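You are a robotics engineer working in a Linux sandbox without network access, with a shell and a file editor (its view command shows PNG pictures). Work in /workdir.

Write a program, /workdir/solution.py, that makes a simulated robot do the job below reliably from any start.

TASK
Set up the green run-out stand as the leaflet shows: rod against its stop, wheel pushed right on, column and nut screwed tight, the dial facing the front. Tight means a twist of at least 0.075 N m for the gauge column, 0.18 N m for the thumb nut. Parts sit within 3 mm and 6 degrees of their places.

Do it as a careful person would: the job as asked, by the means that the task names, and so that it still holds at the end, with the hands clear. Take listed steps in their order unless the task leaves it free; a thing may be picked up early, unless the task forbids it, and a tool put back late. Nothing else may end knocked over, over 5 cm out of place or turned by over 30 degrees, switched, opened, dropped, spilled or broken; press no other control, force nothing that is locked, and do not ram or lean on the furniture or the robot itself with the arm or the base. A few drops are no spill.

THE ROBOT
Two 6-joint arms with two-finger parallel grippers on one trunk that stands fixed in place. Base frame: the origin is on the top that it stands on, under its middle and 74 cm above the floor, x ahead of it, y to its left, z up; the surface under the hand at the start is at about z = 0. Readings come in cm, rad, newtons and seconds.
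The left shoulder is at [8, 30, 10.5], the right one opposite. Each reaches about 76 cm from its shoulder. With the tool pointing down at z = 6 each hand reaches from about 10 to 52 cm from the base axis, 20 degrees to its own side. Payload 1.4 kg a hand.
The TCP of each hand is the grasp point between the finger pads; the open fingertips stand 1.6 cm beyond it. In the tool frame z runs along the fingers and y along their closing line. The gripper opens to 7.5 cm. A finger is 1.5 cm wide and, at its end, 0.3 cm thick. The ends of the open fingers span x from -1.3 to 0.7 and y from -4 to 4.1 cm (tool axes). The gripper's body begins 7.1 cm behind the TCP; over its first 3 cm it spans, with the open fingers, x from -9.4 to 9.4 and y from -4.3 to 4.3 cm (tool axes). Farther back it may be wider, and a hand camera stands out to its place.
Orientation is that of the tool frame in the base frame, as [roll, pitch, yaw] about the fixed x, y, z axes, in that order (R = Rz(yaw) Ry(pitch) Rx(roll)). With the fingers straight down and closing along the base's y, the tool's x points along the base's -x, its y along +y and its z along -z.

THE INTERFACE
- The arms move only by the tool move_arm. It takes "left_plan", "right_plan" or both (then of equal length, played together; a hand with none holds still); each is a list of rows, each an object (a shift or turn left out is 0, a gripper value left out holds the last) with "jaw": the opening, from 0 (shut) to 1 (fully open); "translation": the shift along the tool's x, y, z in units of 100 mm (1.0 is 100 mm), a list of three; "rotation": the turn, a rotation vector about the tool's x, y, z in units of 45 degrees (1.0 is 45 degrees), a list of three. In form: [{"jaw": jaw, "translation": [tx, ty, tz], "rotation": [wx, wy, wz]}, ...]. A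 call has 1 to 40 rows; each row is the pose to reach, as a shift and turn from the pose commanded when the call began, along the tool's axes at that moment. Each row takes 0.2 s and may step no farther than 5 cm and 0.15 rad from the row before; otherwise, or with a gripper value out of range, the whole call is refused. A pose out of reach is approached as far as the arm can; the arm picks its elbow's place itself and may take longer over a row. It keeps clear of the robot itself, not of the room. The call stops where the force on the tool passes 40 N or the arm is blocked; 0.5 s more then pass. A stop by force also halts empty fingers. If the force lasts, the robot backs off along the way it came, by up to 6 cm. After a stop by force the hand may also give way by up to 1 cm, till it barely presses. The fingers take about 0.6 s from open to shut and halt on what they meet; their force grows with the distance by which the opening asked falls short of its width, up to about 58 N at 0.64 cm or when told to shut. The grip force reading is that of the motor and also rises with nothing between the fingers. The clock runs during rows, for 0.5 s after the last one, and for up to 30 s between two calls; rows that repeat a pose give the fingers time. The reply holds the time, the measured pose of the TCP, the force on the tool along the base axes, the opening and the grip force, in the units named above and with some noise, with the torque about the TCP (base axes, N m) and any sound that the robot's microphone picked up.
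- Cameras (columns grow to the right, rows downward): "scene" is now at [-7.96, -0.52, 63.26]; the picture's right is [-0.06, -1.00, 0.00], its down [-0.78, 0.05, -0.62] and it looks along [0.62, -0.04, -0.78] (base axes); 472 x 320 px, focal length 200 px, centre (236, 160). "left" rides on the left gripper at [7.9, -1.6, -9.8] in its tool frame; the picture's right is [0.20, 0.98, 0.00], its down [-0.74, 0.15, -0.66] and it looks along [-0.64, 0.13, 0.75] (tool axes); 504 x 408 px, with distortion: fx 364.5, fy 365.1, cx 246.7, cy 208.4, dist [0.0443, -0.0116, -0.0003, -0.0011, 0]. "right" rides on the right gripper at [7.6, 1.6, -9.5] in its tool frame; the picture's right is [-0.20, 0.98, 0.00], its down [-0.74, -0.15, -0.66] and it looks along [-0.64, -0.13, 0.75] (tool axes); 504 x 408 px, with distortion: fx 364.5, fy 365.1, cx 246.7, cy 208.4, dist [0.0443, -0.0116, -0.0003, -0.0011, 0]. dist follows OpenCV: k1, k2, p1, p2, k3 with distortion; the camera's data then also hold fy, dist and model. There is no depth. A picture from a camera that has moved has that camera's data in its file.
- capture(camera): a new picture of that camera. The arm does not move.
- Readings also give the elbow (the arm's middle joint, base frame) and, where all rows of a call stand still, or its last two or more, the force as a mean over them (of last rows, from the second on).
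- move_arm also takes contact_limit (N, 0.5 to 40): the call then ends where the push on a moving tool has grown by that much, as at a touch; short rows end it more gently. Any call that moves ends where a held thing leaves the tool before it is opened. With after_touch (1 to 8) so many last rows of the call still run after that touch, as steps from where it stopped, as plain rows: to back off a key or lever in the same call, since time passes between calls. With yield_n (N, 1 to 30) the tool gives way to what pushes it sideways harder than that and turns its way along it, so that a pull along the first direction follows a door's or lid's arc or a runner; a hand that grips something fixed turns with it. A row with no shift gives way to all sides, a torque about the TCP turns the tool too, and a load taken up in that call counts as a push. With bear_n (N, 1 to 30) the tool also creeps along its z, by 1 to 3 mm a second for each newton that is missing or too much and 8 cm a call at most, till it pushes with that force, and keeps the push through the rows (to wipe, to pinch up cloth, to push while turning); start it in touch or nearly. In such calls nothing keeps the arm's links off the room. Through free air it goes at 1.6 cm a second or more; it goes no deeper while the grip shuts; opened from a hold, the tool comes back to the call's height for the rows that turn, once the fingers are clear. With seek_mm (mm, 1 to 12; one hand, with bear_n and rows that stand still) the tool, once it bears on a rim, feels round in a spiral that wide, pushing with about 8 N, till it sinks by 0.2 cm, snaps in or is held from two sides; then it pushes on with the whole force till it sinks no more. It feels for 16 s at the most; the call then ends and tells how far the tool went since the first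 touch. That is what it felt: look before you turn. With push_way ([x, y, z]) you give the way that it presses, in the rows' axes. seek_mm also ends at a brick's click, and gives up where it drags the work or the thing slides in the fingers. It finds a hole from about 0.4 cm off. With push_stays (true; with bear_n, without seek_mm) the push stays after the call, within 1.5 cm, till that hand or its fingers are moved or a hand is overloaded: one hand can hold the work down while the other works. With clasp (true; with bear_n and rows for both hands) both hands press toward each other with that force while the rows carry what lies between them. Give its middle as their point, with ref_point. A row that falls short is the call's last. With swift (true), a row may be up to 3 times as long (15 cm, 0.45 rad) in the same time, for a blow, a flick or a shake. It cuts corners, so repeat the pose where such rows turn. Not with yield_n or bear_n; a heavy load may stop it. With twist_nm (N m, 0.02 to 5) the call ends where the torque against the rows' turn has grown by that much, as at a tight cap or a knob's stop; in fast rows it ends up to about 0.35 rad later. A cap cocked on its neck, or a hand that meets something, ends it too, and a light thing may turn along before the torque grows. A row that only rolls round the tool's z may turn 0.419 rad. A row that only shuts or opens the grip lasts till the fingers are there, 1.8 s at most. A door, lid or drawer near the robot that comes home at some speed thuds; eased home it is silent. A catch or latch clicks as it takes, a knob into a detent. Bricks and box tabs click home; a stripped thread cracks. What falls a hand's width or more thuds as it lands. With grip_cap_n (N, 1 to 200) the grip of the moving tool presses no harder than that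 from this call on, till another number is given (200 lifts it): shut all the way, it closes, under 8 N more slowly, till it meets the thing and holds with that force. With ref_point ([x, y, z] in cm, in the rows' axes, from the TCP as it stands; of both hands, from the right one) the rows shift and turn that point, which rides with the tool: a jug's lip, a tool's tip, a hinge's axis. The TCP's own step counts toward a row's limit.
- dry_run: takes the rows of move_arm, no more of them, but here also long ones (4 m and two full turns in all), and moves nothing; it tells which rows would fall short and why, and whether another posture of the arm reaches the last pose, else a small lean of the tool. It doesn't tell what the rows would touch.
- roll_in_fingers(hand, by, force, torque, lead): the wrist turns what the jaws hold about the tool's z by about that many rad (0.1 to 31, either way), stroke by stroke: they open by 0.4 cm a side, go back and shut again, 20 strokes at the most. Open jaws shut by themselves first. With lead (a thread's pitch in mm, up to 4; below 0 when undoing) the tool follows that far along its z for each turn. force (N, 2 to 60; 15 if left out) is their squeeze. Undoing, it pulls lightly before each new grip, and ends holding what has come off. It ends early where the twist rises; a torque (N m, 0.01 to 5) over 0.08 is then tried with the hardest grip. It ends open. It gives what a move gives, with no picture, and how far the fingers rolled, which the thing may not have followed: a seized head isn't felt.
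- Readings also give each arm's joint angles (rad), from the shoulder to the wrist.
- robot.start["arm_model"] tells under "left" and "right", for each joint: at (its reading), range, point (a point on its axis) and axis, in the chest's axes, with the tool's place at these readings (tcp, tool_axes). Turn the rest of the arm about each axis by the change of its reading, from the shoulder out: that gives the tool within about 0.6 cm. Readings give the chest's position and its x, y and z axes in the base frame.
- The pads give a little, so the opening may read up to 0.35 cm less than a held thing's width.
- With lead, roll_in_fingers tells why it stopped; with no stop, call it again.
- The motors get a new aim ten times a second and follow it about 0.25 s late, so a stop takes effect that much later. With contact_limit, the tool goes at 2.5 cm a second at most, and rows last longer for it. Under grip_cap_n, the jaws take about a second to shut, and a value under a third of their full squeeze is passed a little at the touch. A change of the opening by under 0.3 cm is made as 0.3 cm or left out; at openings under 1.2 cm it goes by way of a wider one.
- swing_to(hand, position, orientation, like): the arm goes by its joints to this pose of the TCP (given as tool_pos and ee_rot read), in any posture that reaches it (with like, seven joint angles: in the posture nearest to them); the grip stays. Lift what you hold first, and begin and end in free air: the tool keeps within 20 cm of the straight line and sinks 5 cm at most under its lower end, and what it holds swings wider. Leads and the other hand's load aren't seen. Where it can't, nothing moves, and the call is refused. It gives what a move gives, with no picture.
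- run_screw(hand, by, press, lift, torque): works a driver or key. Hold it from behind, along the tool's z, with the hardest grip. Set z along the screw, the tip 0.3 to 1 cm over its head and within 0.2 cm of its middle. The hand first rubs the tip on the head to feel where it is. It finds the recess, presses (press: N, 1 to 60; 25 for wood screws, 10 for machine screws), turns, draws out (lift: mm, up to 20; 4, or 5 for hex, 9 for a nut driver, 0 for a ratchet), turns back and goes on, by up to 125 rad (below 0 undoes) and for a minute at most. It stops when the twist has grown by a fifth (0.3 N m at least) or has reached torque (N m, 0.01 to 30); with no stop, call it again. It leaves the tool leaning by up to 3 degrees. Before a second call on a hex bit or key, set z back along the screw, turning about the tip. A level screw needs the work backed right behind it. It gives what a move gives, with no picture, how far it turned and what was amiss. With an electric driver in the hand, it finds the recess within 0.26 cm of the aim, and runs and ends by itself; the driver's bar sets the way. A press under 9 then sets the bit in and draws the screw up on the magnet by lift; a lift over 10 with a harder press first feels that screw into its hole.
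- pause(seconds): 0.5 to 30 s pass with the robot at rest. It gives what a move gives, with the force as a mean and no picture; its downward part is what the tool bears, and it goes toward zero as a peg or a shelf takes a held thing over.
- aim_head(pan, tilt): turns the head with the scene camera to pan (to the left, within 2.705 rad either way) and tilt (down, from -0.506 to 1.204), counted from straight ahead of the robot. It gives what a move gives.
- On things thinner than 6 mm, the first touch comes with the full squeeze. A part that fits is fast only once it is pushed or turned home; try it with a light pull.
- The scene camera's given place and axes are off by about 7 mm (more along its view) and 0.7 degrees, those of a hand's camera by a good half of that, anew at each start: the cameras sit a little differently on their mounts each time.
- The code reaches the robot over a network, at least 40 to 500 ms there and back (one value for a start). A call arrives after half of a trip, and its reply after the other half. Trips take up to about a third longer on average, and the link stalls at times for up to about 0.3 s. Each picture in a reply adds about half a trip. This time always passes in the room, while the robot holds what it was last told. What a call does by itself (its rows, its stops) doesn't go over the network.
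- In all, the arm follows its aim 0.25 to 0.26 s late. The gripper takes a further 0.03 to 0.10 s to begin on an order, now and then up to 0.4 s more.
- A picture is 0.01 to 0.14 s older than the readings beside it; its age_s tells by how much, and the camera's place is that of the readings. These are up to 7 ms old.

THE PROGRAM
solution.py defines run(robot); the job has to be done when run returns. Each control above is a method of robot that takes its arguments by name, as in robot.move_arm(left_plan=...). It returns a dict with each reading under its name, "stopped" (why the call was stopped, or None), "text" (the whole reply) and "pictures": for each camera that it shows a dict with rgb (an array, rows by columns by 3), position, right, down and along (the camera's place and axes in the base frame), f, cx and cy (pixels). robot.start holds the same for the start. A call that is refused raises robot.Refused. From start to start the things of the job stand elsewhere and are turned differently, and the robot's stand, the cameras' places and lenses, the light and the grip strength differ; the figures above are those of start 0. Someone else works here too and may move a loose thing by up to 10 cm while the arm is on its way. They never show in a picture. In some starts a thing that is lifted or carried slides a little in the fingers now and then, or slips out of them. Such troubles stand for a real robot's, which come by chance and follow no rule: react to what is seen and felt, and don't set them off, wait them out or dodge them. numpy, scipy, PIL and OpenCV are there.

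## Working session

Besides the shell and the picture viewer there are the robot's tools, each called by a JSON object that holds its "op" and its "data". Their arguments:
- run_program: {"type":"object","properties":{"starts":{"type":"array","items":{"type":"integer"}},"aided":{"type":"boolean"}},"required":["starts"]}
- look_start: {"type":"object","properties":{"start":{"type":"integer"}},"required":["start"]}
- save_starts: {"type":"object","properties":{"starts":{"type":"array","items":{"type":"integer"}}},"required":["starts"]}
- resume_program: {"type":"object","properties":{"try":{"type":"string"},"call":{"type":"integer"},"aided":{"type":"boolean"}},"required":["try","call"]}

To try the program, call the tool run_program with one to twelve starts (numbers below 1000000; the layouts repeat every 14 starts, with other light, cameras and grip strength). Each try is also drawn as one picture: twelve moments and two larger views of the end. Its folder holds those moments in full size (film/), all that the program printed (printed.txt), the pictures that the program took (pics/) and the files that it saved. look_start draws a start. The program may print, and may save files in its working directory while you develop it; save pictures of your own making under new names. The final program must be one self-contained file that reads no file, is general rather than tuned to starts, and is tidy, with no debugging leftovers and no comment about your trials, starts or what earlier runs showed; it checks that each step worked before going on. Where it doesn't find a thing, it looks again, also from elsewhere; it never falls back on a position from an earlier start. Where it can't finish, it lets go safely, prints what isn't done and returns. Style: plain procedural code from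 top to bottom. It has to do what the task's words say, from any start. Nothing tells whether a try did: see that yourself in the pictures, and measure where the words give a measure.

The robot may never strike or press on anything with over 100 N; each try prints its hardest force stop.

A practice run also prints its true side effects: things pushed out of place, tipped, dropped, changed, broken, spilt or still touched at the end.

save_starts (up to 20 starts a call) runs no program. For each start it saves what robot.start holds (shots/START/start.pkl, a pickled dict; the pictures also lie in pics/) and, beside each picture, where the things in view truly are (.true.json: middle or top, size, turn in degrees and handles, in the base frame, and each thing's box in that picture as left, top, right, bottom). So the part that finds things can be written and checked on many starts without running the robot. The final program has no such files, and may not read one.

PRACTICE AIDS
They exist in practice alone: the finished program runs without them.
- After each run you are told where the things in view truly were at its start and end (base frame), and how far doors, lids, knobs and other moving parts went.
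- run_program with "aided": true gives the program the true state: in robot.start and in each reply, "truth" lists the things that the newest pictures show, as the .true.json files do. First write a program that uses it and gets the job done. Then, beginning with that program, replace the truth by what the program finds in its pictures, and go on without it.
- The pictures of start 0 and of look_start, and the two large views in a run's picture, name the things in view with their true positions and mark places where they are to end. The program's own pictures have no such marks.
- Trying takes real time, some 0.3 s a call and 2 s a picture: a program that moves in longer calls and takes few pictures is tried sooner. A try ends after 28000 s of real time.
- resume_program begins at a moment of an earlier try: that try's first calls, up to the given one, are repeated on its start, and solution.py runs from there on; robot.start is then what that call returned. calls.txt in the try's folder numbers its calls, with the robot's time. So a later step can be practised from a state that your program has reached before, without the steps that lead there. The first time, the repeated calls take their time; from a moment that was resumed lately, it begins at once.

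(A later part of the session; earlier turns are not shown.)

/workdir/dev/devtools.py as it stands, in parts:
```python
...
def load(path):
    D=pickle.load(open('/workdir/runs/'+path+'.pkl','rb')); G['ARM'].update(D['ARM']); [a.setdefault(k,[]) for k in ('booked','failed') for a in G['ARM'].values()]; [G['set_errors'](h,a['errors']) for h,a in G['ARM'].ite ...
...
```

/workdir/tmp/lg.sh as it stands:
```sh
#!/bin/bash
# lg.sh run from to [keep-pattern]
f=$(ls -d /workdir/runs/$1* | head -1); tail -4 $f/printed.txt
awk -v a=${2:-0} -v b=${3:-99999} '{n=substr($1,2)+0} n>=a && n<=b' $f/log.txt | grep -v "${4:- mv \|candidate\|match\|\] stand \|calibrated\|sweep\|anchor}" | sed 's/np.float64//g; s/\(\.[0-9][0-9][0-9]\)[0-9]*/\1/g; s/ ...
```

```bash
cd /workdir && W=200 tmp/lg.sh 044_start37 385 420 'candidate\|measure\|anchor' | grep '^\[' ; python tmp/sh.py 044_start37 1 3 372 374 388 398 405 424 | tail -1; python - <<'E'
import pickle,glob
for f in sorted(glob.glob('runs/044_start37/shots/*.pkl')):
    n=int(f[-8:-4])
    if 365<=n<=430:
        s=pickle.load(open(f,'rb'))[0]
        print(n,s['hand'],[(t['name'][-4:],t['centre'],t['yaw']) for t in s['truth'] if t['name'] in('end stop','test rod','turning wheel')])
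E
```

```text
[385 1074s] mv r 4 [ -0.05 -12.46 6.39] lag [0.03 0. 0.04] [ 0.005 -0.001 0.005] F [1.2 0.2 0.2] T [ 0. 0.06 -0.02] w 3.89 59.7 
[385 1074s] gripped wheel 3.89 4
[386 1079s] mv l 13 [-2.31 1.43 25.47] lag [ 0.1 -0.05 -0.1 ] [-0.005 0.01 -0.003] F [-1.1 0.4 -1.8] T [-0.03 -0.03 -0.01] w 7.48 0.1 
[388 1079s] held wheel [ 0.032 -12.045 5.843 -1.231 1.207 1.199]
[389 1083s] mv r 3 [ 0.1 -13.66 6.35] lag [-0.08 -0.36 -0.23] [-0.008 0. 0.002] F [0.6 0.7 1.8] T [-0.03 0.01 -0.01] w 3.89 59.8 
[390 1084s] mv r 2 [ 0.1 -13.82 6.35] lag [-0.08 -0.2 -0.23] [-0.01 0.01 -0.002] F [0.5 1.3 1.5] T [-0.02 0.06 -0.03] w 3.89 60.1 
[391 1085s] mv r 2 [ 0.1 -13.86 6.34] lag [-0.08 -0.16 -0.22] [-0.01 0.011 -0.001] F [1.2 0.6 2.7] T [0.03 0.02 0.02] w 3.89 60.2 
[392 1087s] mv r 2 [ 0.14 -13.98 6.22] lag [-0.12 -0.04 -0.11] [-0.007 0.006 0.002] F [-2.5 0.9 2.5] T [ 0.05 -0.05 -0.01] w 3.89 59.7 
[393 1088s] mv r 3 [ 0.12 -13.82 6.11] lag [-0.1 0.42 0.02] [0.006 0.001 0.006] F [-2.2 -1.7 3.8] T [ 0.07 -0.05 0.02] w 3.89 60.3 
[393 1088s] lower 3.079 3.504 [ 0.105 -3.503 -0.05 ] [-0.006 -0.001 -0.006]
[394 1090s] mv r 3 [ 0.08 -13.65 6.04] lag [-0.13 0.74 0.1 ] [0.022 0.002 0.01 ] F [ 1.3 -3.9 6.4] T [0.18 0.02 0.13] w 3.89 60.0 
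[394 1090s] lower 2.577 3.337 [ 0.072 -3.336 -0.127] [-0.018 -0.001 -0.006]
[394 1090s] inserted wheel 0 3.337
[395 1091s] mv r 2 [ 0.23 -13.96 6.07] lag [-0.22 -0.06 0.05] [ 0. 0.005 -0.001] F [1.1 0.7 2.7] T [ 0.01 -0.06 -0.04] w 3.89 60.1 
[396 1093s] mv r 2 [ 0.08 -14.09 6.16] lag [-0.06 0.06 -0.04] [0. 0.005 0.001] F [2.6 2. 3.7] T [ 0. -0.07 0. ] w 3.89 59.6 
[398 1093s] held wheel [ -0.037 -13.39 5.666 -1.205 1.188 1.2 ]
[399 1096s] mv r 3 [ -0.11 -13.69 6.08] lag [0.11 0.3 0.05] [ 0.013 -0.004 0.003] F [-3.6 -2.6 2.5] T [0.08 0. 0.06] w 3.89 59.7 
[399 1096s] lower 3.031 3.337 [-0.112 -3.337 -0.091] [-0.013 0.004 -0.003]
[400 1098s] mv r 3 [ -0.12 -13.66 6.08] lag [0.19 0.68 0.09] [ 0.02 -0.01 0.007] F [-0.1 -1.3 3.9] T [ 0.03 0.01 -0.02] w 3.89 60.2 
[400 1098s] lower 2.613 3.307 [-0.124 -3.306 -0.094] [-0.012 0.008 -0.005]
[401 1100s] mv r 3 [ -0.11 -13.44 6.11] lag [0.26 0.85 0.1 ] [ 0.03 -0.019 0.015] F [-0.9 -2.4 4.6] T [ 0.1 -0.14 0.07] w 3.89 59.4 
[401 1100s] lower 2.209 3.085 [-0.121 -3.085 -0.065] [-0.015 0.012 -0.01 ]
[401 1100s] inserted wheel 1 3.085
[402 1101s] mv r 2 [ -0.01 -14.21 6.03] lag [0.02 0.15 0.1 ] [ 0.009 -0.008 0.004] F [0.5 1. 2.8] T [ 0. -0.05 -0.01] w 3.89 59.9 
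[403 1102s] mv r 2 [ 0.02 -14.09 6.12] lag [-0.01 0.02 0.01] [ 0.005 -0.005 -0.003] F [0.9 1.7 2.5] T [-0.01 -0.02 -0.01] w 3.89 59.9 
[405 1102s] held wheel [ 0.055 -13.58 5.556 -1.211 1.198 1.195]
[406 1106s] mv r 3 [ -0.1 -13.95 6.1 ] lag [0.1 0.43 0.04] [0.003 0.003 0.007] F [ 1.4 -0.6 3.1] T [0.06 0.02 0.04] w 3.89 60.3 
[406 1106s] lower 3.127 3.559 [-0.092 -3.559 -0.075] [-0.003 -0.003 -0.007]
[407 1107s] mv r 3 [ -0.12 -13.45 6.13] lag [0.18 0.46 0.03] [0.007 0.005 0.005] F [-1.5 -1.7 3.3] T [ 0.06 -0.03 0.02] w 3.89 60.5 
[407 1107s] lower 2.597 3.061 [-0.121 -3.061 -0.044] [-0.005 -0.003 -0.001]
[408 1109s] mv r 3 [ -0.12 -13.16 6.13] lag [0.26 0.52 0.04] [0.009 0.006 0.005] F [-0.4 -1.6 2.9] T [ 0.04 -0.02 0.02] w 3.89 59.7 
[408 1109s] lower 2.247 2.776 [-0.121 -2.776 -0.043] [-0.004 -0.002 -0. ]
[409 1110s] mv r 3 [ -0.1 -13.15 6.14] lag [0.31 0.54 0.04] [0.012 0.004 0.008] F [-0.7 -0.9 3.1] T [-0.01 -0.02 0.05] w 3.89 60.6 
[409 1110s] lower 2.217 2.766 [-0.101 -2.766 -0.035] [-0.005 0.001 -0.003]
[410 1112s] mv r 3 [ -0.01 -13.06 6.22] lag [ 0.29 0.47 -0.03] [ 0.013 -0.002 0.007] F [-5.1 -1.5 1.6] T [-0.01 -0.08 -0.06] w 3.89 59.7 
[410 1112s] lower 2.187 2.672 [-0.017 -2.673 0.041] [-0.003 0.006 -0.001]
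[411 1114s] mv r 3 [ -0.02 -13.03 6.22] lag [ 0.31 0.47 -0.07] [ 0.014 -0.006 0.006] F [-1.1 0.1 4.1] T [-0.04 -0.01 -0.03] w 3.89 59.7 
[411 1114s] lower 2.157 2.642 [-0.027 -2.642 0.041] [-0.003 0.007 0.001]
[412 1115s] mv r 3 [ -0.05 -12.76 6.22] lag [ 0.35 0.55 -0.12] [ 0.017 -0.007 0.009] F [-0.8 -2.7 4.1] T [-0.01 0. 0.04] w 3.89 59.7 
[412 1115s] lower 1.807 2.369 [-0.051 -2.37 0.045] [-0.004 0.004 -0.003]
[413 1117s] mv r 3 [ -0.07 -12.46 6.22] lag [ 0.37 0.6 -0.11] [ 0.017 -0.006 0.01 ] F [ 0.6 -3.1 5.1] T [0.03 0.02 0.02] w 3.89 60.1 
[413 1117s] lower 1.457 2.074 [-0.069 -2.075 0.047] [-0.004 0.003 -0.003]
[414 1118s] mv r 3 [ -0.07 -12.26 6.22] lag [ 0.36 0.75 -0.1 ] [ 0.018 -0.008 0.015] F [-1.8 -3.9 5.2] T [ 0.17 -0.08 0.06] w 3.89 59.7 
[414 1118s] lower 1.107 1.873 [-0.066 -1.873 0.037] [-0.005 0.006 -0.009]
[414 1118s] inserted wheel 2 1.873
[415 1122s] mv r 12 [ -0.04 -12.27 6.26] lag [0.09 0.55 0.07] [0.025 0. 0.009] F [-0.5 -0.2 4.8] T [-0.06 -0.03 -0.03] w 3.89 60.4 
[415 1122s] press 1.5 1.876 [-0.04 -1.877 0.083] [ 0.002 -0.005 0.005] [-0.002 0. 0.002 -0.002 -0.003 -0.007]
[416 1125s] mv r 12 [ -0.09 -12.21 6.24] lag [0.18 1.13 0.28] [ 0.043 -0.002 0.018] F [ 0.4 -3.1 4.4] T [ 0.02 -0.04 0.02] w 3.89 59.6 
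[416 1125s] press 3.25 1.812 [-0.095 -1.813 0.071] [ 0.012 -0.002 0.005] [-0.002 0.003 0.001 -0.003 -0.002 -0.004]
[417 1129s] mv r 12 [ -0.14 -11.41 6.34] lag [0.27 1.14 0.44] [ 0.049 -0.003 0.018] F [ 0.1 -1.4 2.7] T [-0.15 0.08 -0.03] w 3.89 60.3 
[417 1129s] press 5.292 0.997 [-0.145 -0.999 0.183] [ 0.034 -0.002 0.016] [ 0.001 0.007 -0.002 -0.003 0.004 0.001]
[418 1132s] mv r 12 [-0.22 -9.94 6.37] lag [0.41 1.38 0.71] [ 0.059 -0.011 0.02 ] F [ 0.5 -4.6 0.5] T [ 0.03 -0.03 0.02] w 3.89 59.4 
[418 1132s] press 7.674 -0.472 [-0.239 0.47 0.223] [0.045 0.004 0.022] [ 0.011 0.012 -0.007 -0.004 0.023 0.017]
[419 1134s] mv r 5 [ -0.14 -10.16 6.33] lag [-0.08 0.21 0.04] [0.002 0.006 0.006] F [0.5 0.9 3.5] T [-0.16 -0.01 -0.09] w 3.89 59.9 
[420 1136s] mv r 4 [ -0.58 -10.34 5.9 ] lag [0.36 0.4 0.47] [ 0.017 -0.013 0.006] F [ 0.2 0.1 -0.3] T [ 0.04 -0.05 -0.01] w 5.4 0.0 
[372, 374, 388, 398, 405, 424]
367 left [('stop', [30.0, 9.8, 4.9], -108.0), (' rod', [30.0, -5.0, 5.9], -90.0), ('heel', [30.0, -15.5, 5.8], 90.0)]
369 left [('stop', [30.0, 9.8, 4.9], -108.0), (' rod', [30.0, -5.0, 5.9], -90.0)]
372 right [('stop', [30.0, 9.8, 4.9], -108.0), (' rod', [30.0, -5.0, 5.9], -90.0), ('heel', [30.0, -15.5, 5.8], 90.0)]
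374 right [('stop', [30.0, 9.8, 4.9], -108.0), (' rod', [30.0, -5.0, 5.9], -90.0), ('heel', [30.0, -15.5, 5.8], 90.0)]
376 right [('stop', [30.0, 9.8, 4.9], -108.0), (' rod', [30.0, -5.0, 5.9], -90.0), ('heel', [30.0, -15.5, 5.8], 90.0)]
378 right [('stop', [30.0, 9.8, 4.9], -108.0), (' rod', [30.0, -5.0, 5.9], -90.0), ('heel', [30.0, -15.5, 5.8], 90.0)]
380 right [('stop', [30.0, 9.8, 4.9], -108.0), (' rod', [30.0, -5.0, 5.9], -90.0), ('heel', [30.0, -15.5, 5.8], 90.0)]
387 right [('stop', [30.0, 9.8, 4.9], -108.0), (' rod', [30.0, -5.0, 5.9], -90.0), ('heel', [30.0, -15.5, 5.8], 90.0)]
388 left [('stop', [30.0, 9.8, 4.9], -108.0), (' rod', [30.0, -5.0, 5.9], -90.0), ('heel', [30.0, -15.5, 5.8], 90.0)]
397 right [('stop', [30.0, 9.8, 4.9], -108.0), (' rod', [30.0, -5.1, 6.1], -90.0), ('heel', [30.1, -16.9, 5.7], 90.0)]
398 left [('stop', [30.0, 9.8, 4.9], -108.0), (' rod', [30.0, -5.1, 6.1], -90.0), ('heel', [30.1, -16.9, 5.7], 90.0)]
404 right [('stop', [30.0, 9.8, 4.9], -108.0), (' rod', [29.9, -5.0, 6.2], -89.0), ('heel', [30.1, -17.1, 5.6], 91.0)]
405 left [('stop', [30.0, 9.8, 4.9], -108.0), (' rod', [29.9, -5.0, 6.2], -89.0), ('heel', [30.1, -17.1, 5.6], 91.0)]
424 left [('stop', [30.9, 10.6, 5.6], 134.0), (' rod', [31.4, -26.7, 2.3], -85.0), ('heel', [19.8, -71.8, 1.8], -27.0)]
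426 left [('stop', [30.9, 10.6, 5.6], 134.0), (' rod', [31.4, -26.7, 2.3], -85.0), ('heel', [19.8, -71.8, 1.8], -27.0)]
428 left [('stop', [30.9, 10.6, 5.6], 134.0), (' rod', [31.4, -26.7, 2.3], -85.0), ('heel', [19.8, -71.8, 1.8], -27.0)]
430 left [('stop', [30.9, 10.6, 5.6], 134.0), (' rod', [31.4, -26.7, 2.3], -85.0), ('heel', [19.8, -71.8, 1.8], -27.0)]
```

```bash
cd /workdir && wc -l src/*.py && cat src/s8a_plan.py
```

```text
   175 src/s1_frames.py
   180 src/s2_shapes.py
    93 src/s3_parts.py
   186 src/s4_vision.py
   244 src/s5_motion.py
   216 src/s6_calibrate.py
   158 src/s7_find.py
   284 src/s8a_plan.py
   421 src/s8b_handle.py
   167 src/s9_main.py
  2124 total


# ---------------------------------------------------------------- planning grips
# A grip is the pose of a part in the tool's frame.

SPINS = turn(Z, around(24))
CORNERS = [(0.59, 0, 1.6), (-0.45, 0, 1.6), (-9.4, 0, -5.2), (10.7, 0, -8.6)]  # of the fingers and the camera
SPARE, STAND_OFF = 1.4, 4.5  # how much wider than a part the fingers open, and from how far they close in


def part(name, pinches, alike, seat, depth, on="stand", screwed=0.0):
    """How a part is handled.

    A pinch is a point, the axis along which the fingers close on it, the width there and a cost. The poses
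    in alike make no difference. The part sinks by depth onto its seat, a pose in the frame of what it sits on.
    """
    grips, widths, costs = [], [], []
    for point, axis, width, cost in pinches:
        across = np.eye(3)[abs(axis).argmin()]
        centre = frame(np.array([np.cross(axis, across), axis, across]).T, point)
        for flip in (SAME, turn(Z, np.pi))[:1 if len(alike) >= len(SPINS) else 2]:
            for x, z, shallow in ((0, 1.3, 1.1), (-0.05, 1.15, 0.7), (-0.1, 0.95, 0.4), (-0.2, 0.55, 0.15), (-0.3, -0.1, 0)):
                grips += list(at(x, 0, z) @ turn(Y, around(36)) @ flip @ inv(centre))
                widths += [width] * 36
                costs += [cost + shallow] * 36
    grips, widths, costs = np.array(grips), np.array(widths), np.array(costs)
    palm = np.r_[LINK_BALLS[6], LINK_BALLS[6] @ MIRROR]
    fingers = gaps(KIND[name]["form"], apply(inv(grips), finger_balls(widths)), FINGER_BALLS[:, 3]).min(1)
    free = (fingers > -0.1) & (gaps(KIND[name]["form"], apply(inv(grips), palm[:, :3]), palm[:, 3]).min(1) > 0.5)
    return {"grips": grips[free], "widths": widths[free], "costs": costs[free], "alike": np.array(alike),
            "seat": seat, "depth": depth, "on": on, "screwed": screwed}


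def either_end(height):
    return np.r_[SPINS, SPINS @ at(0, 0, height) @ FLIP]


VEE_PINCHES = [((0, 0, 2), Y, 2.6, 0), ((0, 0, 2.4), X, 5.6, 0.4)]
PART = {name: part(name, *details) for name, details in {
    "vee": (VEE_PINCHES, SPINS[::12], at(0, 7, PLATE), 0.92),
    "second vee": (VEE_PINCHES, SPINS[::12], at(0, -7, PLATE), 0.92),
    "stop": ([((0, 0, 3.2), Y, 1.58, 0), ((0, 0, 4.2), Y, 1.58, 0.2)], SPINS, at(0, 13.35, 2.23), 1.5),
    "rod": ([((0, 0, z), Y, 1.2, abs(z - 11.3) / 2) for z in (11.3, 10, 12.6)], SPINS, at(0, 12.6, 5.85) @ UPRIGHT, 1.6),
    "wheel": ([((0, 0, 0), Y, 4, 0)], either_end(0), at(0, 0, 22.37), 2.5, "rod"),
    "column": ([((0, 0, z), Y, 1.2, z / 20) for z in (3.2, 4.6, 5.6, 6.4, 7.2)] + [((0, 0, 1.1), Y, 2.6, 0.2)],
               SPINS, at(7, 0, PLATE), 1.22, "stand", 0.075),
    "sleeve": ([((0, 0, 2.5), Y, 2.56, 0), ((0, 0, 3.9), Y, 2.56, 0.1), ((0, 0, 1.1), Y, 2.56, 0.1)],
               either_end(5), at(7, 0, 4.4), 8.0),
    "arm": ([((x, 0, 0.7), Y, 2.2, abs(x + 1) / 4) for x in (-1, -3.2, 1.5)] + [((-1.5, 0, 0.7), Z, 1.4, 0)],
            [SAME, at(0, 0, 1.4) @ FLIP], at(7, 0, 9.4), 3.0),
    "nut": ([((0, 0, 1.05), Y, 2.8, 0), ((0, 0, 0.72), Y, 2.8, 1), ((0, 0, 0.78), Z, 1.57, 0.5)], SPINS, at(7, 0, 10.8), 1.6, "stand", 0.18),
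    "dial": ([((0, 0, 0), apply(turn(X, angle), Y), 5.25, abs(angle) / 2) for angle in (-0.9, -0.68, -0.4, 0, 0.4, 0.68, 0.9)]
             + [((0, y, z), X, 2, 0.1) for y, z in ((0, 0.8), (1.2, 0), (-1.2, 0))]
             + [((0, 0, z), apply(turn(Z, angle), Y), 0.78, -z) for z in (-4, -5) for angle in (-1.3, -1, -0.26, 0, 0.26, 1, 1.3, 1.57)],
             [SAME], at(-7, 0, 4.6), 4.3, "arm"),
}.items()}
DONE, TIGHT = [], []  # the parts that are in place, and those that have been screwed tight


def goal_of(name):
    """Where a part belongs, and the direction from which it goes there."""
    pose = WHERE[PART[name]["on"]] @ PART[name]["seat"]
    if name == "dial":
        pose = at(pose[0, 3], pose[1, 3], PART["arm"]["seat"][2, 3] + PART[name]["seat"][2, 3])
    return pose, pose[:3, 2] if name == "wheel" else Z


def options(hand, name, poses, lift, costs, grips=None, without=(), most=500):
    """Add to the costs of grips that of holding a part at the best of some poses; gives the tool's poses too.

    The hand has to come and go along its fingers, and to move with the part by lift.
    A single grip, being already made, may use up some of the margins.
    """
    grips, widths = grips or (PART[name]["grips"], PART[name]["widths"])
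    slack = 0.2 * (len(grips) == 1)
    openings = np.minimum(widths + SPARE, OPEN)
    costs = np.reshape(costs, (len(grips), -1)) + np.zeros(len(poses))
    grip, pose = np.nonzero(np.isfinite(costs))
    tools = poses[pose] @ inv(grips)[grip]
    lowest = apply(tools, CORNERS)[..., 2] - abs(tools[:, 2, 1:2]) * (openings[grip, None] / 2 + (0.3, 0.3, 2.4, 0))
    keep = (lowest.min(1) + slack > 0.05) & (tools[:, 2, 2] < 0.3 + slack)
    grip, pose, tools, free, postures = grip[keep], pose[keep], tools[keep], np.ones(keep.sum()), np.zeros((keep.sum(), 0, 6))
    for up, back in ((0, 0), (1, 0), (0, 1), (0.5, 0), (0, 0.5)):
        q = joints_for(hand, at(*up * lift) @ tools @ at(0, 0, -back * STAND_OFF))
        free = np.minimum(free, leeway(hand, q) + slack / 5)
        postures = np.concatenate([postures, q[:, None]], 1)
        grip, pose, tools, postures, free = (each[free > 0.04] for each in (grip, pose, tools, postures, free))
    cost = costs[grip, pose] + 0.1 / free + 1.2 * (1 + tools[:, 2, 2]) + (length(tools[:, :2, 3] - ARM[hand]["base"][:2, 3]) / 58) ** 4
    for failed in ARM[hand]["failed"]:
        cost += 1.5 * (length(tools[:, :3, 3] - failed[:3, 3]) < 12) * ((tools[:, :3, :3] * failed[:3, :3]).sum((1, 2)) > 2.85)
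    best = np.argsort(cost + RANDOM.uniform(0, 3, len(cost)))[:most]
    room, bodies = np.full(len(best), 3.0), furniture((name, *without))
    for stage, jaws in ((0, openings), (0, widths), (1, widths), (2, openings), (3, widths), (4, openings)):
        if len(best):
            room = np.minimum(room, clearance(hand, postures[best, stage], jaws[grip[best]], bodies, shun="foot") + slack)
            best, room = best[room > 0.08], room[room > 0.08]
    cost[best] += 0.3 / (room + 0.1)
    best = best[np.argsort(-cost[best])]
    totals, chosen = np.full(len(grips), np.inf), np.tile(SAME, (len(grips), 1, 1))
    totals[grip[best]], chosen[grip[best]] = cost[best], tools[best]
    return totals, chosen


def spins(hand, name, tools, widths, without):
    """How far the tool can turn round a part's seat from each of some poses, clockwise and back."""
    goal = goal_of(name)[0]
    turned = goal @ SPINS @ inv(goal) @ tools[:, None]
    free = leeway(hand, joints_for(hand, turned)) > 0.04
    if free.any():
        fingers = apply(turned[free], finger_balls(widths + 1)[np.nonzero(free)[0]])
        free[free] = gaps(furniture((name, *without)), fingers, FINGER_BALLS[:, 3], 0.5).min(1) > 0.05
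    return np.array([-np.cumprod(free[:, :0:-1], 1).sum(1), np.cumprod(free[:, 1:], 1).sum(1)]) * 2 * np.pi / len(SPINS)


def seat_options(hand, name, costs, grips=None, without=()):
    """The options for putting a part in its place. The dial may go in turned, and screws want room to turn."""
    goal, way = goal_of(name)
    lift = way * (PART[name]["depth"] + 1.5)
    if name == "dial":
        turned = abs(untwist(SPINS)[:, 5])
        return options(hand, name, goal @ SPINS, lift, costs[:, None] + 0.6 * (turned + (turned > 0)), grips, without, 1200)
    totals, tools = options(hand, name, goal @ PART[name]["alike"], lift, costs, grips, without)
    if PART[name]["screwed"]:
        some, widths = np.isfinite(totals), grips[1] if grips else PART[name]["widths"]
        least, most = spins(hand, name, tools[some], widths[some], without)
        slant = 1 + tools[some, 2, 2]
        totals[some] += 12 * slant + 30 * slant ** 2 + 4 / (most - least + 0.25) - 2
    return totals, tools


def swivel_costs(hand, costs, tools):
    """Add to the costs of grips on the dial in its hole for what they would leave it off the front."""
    some, wanted = np.isfinite(costs), to_front()[:, None]
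    left = abs(wanted - np.clip(wanted, *spins(hand, "dial", tools[some], PART["dial"]["widths"][some], ()))).min(0)
    costs[some] += 3 * left
    return costs


def to_front():
    """The turns that would make the dial face the front, the shortest first."""
    return untwist(inv(WHERE["dial"]) @ goal_of("dial")[0])[5] + 2 * np.pi * np.array([0, -1, 1])


STEADY = {"vee": (0, 1), "second vee": (0, 1), "stop": (0, 2), "rod": (0,), "wheel": (0, 1), "column": (0, 0, 1), "sleeve": (0,),
          "arm": (0, 1), "nut": (0, 0, 2), "dial": (0, 0, 1, 1, 2, 3)}  # the rests in which a part may be left
LIFT = 2.3 * Z
PITCH = 0.125


def roomiest(name, poses, count, without=()):
    """Some of a part's poses that are well away from all else."""
    room = gaps(furniture((name, *without)), marks(name, poses), 0, 4.5).min(1)
    return poses[np.argsort(-room, kind="stable")[:min(count, (room > 3).sum())]]


def free_places(name, count):
    """Poses in which a part can be put down for a while, mostly between the arms. The column may stand on the stand."""
    middle = (ARM["left"]["base"] + ARM["right"]["base"])[:2, 3] / 2
    spots = np.r_[RANDOM.uniform((8, -18), (26, 18), (4 * count, 2)), RANDOM.uniform((8, -45), (40, 45), (6 * count, 2))]
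    rests = np.array(KIND[name]["rests"])[RANDOM.choice(STEADY[name], len(spots))]
    poses = at(*(middle + RANDOM.permutation(spots)).T) @ turn(Z, RANDOM.uniform(0, 2 * np.pi, len(spots))) @ rests
    ledges = at(*grid([6.5, 9], [-13, -10.5, 10.5, 13], [PLATE]).T)
    return [*roomiest(name, poses, count), *roomiest(name, ledges, 8 * (name == "column"), ("stand",))]


def nearer_places(name, count):
    """Poses in which a part that lies level would lie as it does, but in easier reach."""
    points = marks(name)
    if max((WHERE[name] @ inv(rest))[2, 2] for rest in KIND[name]["rests"]) < np.cos(0.07):
        return []
    base = min((arm["base"][:2, 3] for arm in ARM.values()), key=lambda base: length(base - points[0, :2]))
    shifts = RANDOM.uniform(0.2, 0.8, (10 * count, 1)) * (base + RANDOM.uniform((20, -20), (30, 20), (10 * count, 2)) - points[0, :2])
    return list(roomiest(name, at(*shifts.T, -apply(WHERE[name], KIND[name]["hull"])[:, 2].min()) @ WHERE[name], count))


def place_options(hand, name, place, costs, grips=None, without=(), tilted=True, most=500):
    """The options for leaving a part in a place. It may be let go tilted, by less than it falls back from."""
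    points, poses = apply(place, KIND[name]["hull"]), [place]
    middle, sole = points.mean(0), points[points[:, 2] < points[:, 2].min() + 0.1]
    for way in np.r_[place[:3, :3].T, -place[:3, :3].T]:
        edge = sole[(sole @ way).argmax()]
        angle = 0.7 * np.arctan2((edge - middle) @ way, middle[2] - edge[2])
        if tilted and abs(way[2]) < 0.05 and angle > 0.15:
            poses.append(at(*edge) @ turn(np.cross(Z, way), angle) @ at(*-edge) @ place)
    poses = (np.array(poses)[:, None] @ PART[name]["alike"]).reshape(-1, 4, 4)
    extra = 3 * (np.arange(len(poses)) >= len(PART[name]["alike"]))
    return options(hand, name, poses, 2 * Z, costs[:, None] + extra, grips, without, most)


def rested(name, pose, play=0.0):
    """A pose set level in the rest that it is near; if it is about on the table, within play of that."""
    middle = KIND[name]["middle"]
    for rest in KIND[name]["rests"]:
        offset = pose @ inv(rest)
        level = turn(Z, np.arctan2(offset[1, 0], offset[0, 0])) @ rest
        shift = apply(pose, middle) - apply(level, middle)
        if offset[2, 2] > np.cos(0.07):
            return at(*shift[:2], np.clip(shift[2], -play, play) if shift[2] < 0.45 else shift[2]) @ level
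    return pose


def likest(name, pose, other):
    """Of the poses that make no difference to a part, the one nearest to another."""
    poses = pose @ PART[name]["alike"]
    pose = poses[length(untwist(inv(poses) @ other)[:, 3:]).argmin()]
    return pose @ turn(Z, untwist(inv(pose) @ other)[5] * (len(poses) >= len(SPINS)))


def spun(name, pose, other):
    """The same, but the dial may be turned in its hole too."""
    return pose @ turn(Z, untwist(inv(pose) @ other)[5]) if name == "dial" else likest(name, pose, other)


def misfit(name, pose, other):
    """By how many cm and rad two poses of a part differ."""
    pose = likest(name, pose, other)
    middle = KIND[name]["hull"].mean(0)
    return length(apply(pose, middle) - apply(other, middle)), length(untwist(inv(pose) @ other)[3:])


def engaged(name, astray=0.45, above=-0.4):
    """Whether a part is on its pin or thread, in its hole or in its vees, however far; or just so near to that."""
    if PART[name]["on"] not in ["stand"] + DONE:
        return False
    goal, way = goal_of(name)
    pose = spun(name, WHERE[name], goal)
    offset = (pose - goal)[:3, 3] * (1, 0.1 if name == "rod" else 1, 1)
    height = offset @ way
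    return (length(offset - height * way) < astray and -0.15 - astray < height < PART[name]["depth"] + above
            and length(untwist(inv(goal) @ pose)[3:]) < 0.27 * astray)


def pick_options(hand, name, without=(), askew=False):
    """The options for taking a part; if askew, also those in which the closing fingers have to turn it square."""
    grips, widths, costs = (PART[name][key] for key in ("grips", "widths", "costs"))
    poses = rested(name, WHERE[name]) @ PART[name]["alike"]
    totals, tools = options(hand, name, poses, LIFT * (not engaged(name)), costs, without=without, most=1200)
    fingers = finger_balls(np.minimum(widths + SPARE, OPEN))
    for lean, spin in grid([0, -0.2, 0.2], [0, -0.35, 0.35])[1:9 * askew]:
        skewed = at(0, 0, 0.8) @ turn(X, lean) @ turn(Z, spin) @ at(0, 0, -0.8) @ grips
        free = gaps(KIND[name]["form"], apply(inv(skewed), fingers), FINGER_BALLS[:, 3]).min(1) > 0.12
        more, others = options(hand, name, poses, LIFT, np.where(free, costs + 2 + 2 * np.hypot(lean, spin), np.inf),
                               (skewed, widths), without)
        squared = marks(name, others @ grips)
        better = (more < totals) & (np.minimum(gaps(furniture((name, *without)), squared, 0), squared[..., 2]).min(1) > -0.4)
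        totals[better], tools[better] = more[better], others[better]
    return totals, tools


def cheapest(hand, costs, tools, place=None, extra=0):
    best = costs.argmin()
    return {"cost": costs[best] + extra, "hand": hand, "grip": best, "tool": tools[best], "place": place}


def remoteness(name, place):
    """A guess at what it costs to seat a part from a place where it needs more than one grip for that."""
    tilt = np.arccos(np.clip((place @ PART[name]["alike"])[:, 2, :3] @ goal_of(name)[0][2, :3], -1, 1)).min()
    middle = (ARM["left"]["base"] + ARM["right"]["base"]) @ at(18, 0) / 2
    return 12 + 5 * tilt + length((place - middle)[:2, 3]) / 10


def plan(name, aside=False, without=()):
    """The cheapest way to move a part on: its cost, the hand, the grip, the tool's pose and a place on the table.

    Without a place the part goes straight to its seat; else it is put down there to be gripped anew.
    """
    costs, alike = PART[name]["costs"], PART[name]["alike"]
    picks = {hand: pick_options(hand, name, without) for hand in SIDE}
    if min(totals.min() for totals, _ in picks.values()) > 4.5 and not engaged(name):
        picks = {hand: pick_options(hand, name, without, True) for hand in SIDE}
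    if name == "dial" and engaged(name):
        return min((cheapest(hand, swivel_costs(hand, *picks[hand]), picks[hand][1]) for hand in SIDE), key=lambda each: each["cost"])
    plans = [cheapest(hand, seat_options(hand, name, totals, without=without)[0], tools, extra=np.inf if aside else 0)
             for hand, (totals, tools) in picks.items()]
    for tilted, enough in ((False, 5.5), (True, 16)):
        if min(each["cost"] for each in plans) < enough or engaged(name):
            break
        seats = {hand: seat_options(hand, name, costs, without=without)[0] for hand in SIDE}
        for place in free_places(name, 24) + nearer_places(name, 8):
            after = min(options(hand, name, place @ alike, LIFT, seats[hand], None, without, 40)[0].min() for hand in SIDE)
            after = min(after, remoteness(name, place)) + (7 if name == "dial" and abs(place[2, 0]) < 0.5 else 1)
            plans += [cheapest(hand, place_options(hand, name, place, totals, None, without, tilted, 40)[0], tools, place, after)
                      for hand, (totals, tools) in picks.items()]
    return min(plans, key=lambda each: each["cost"])
```

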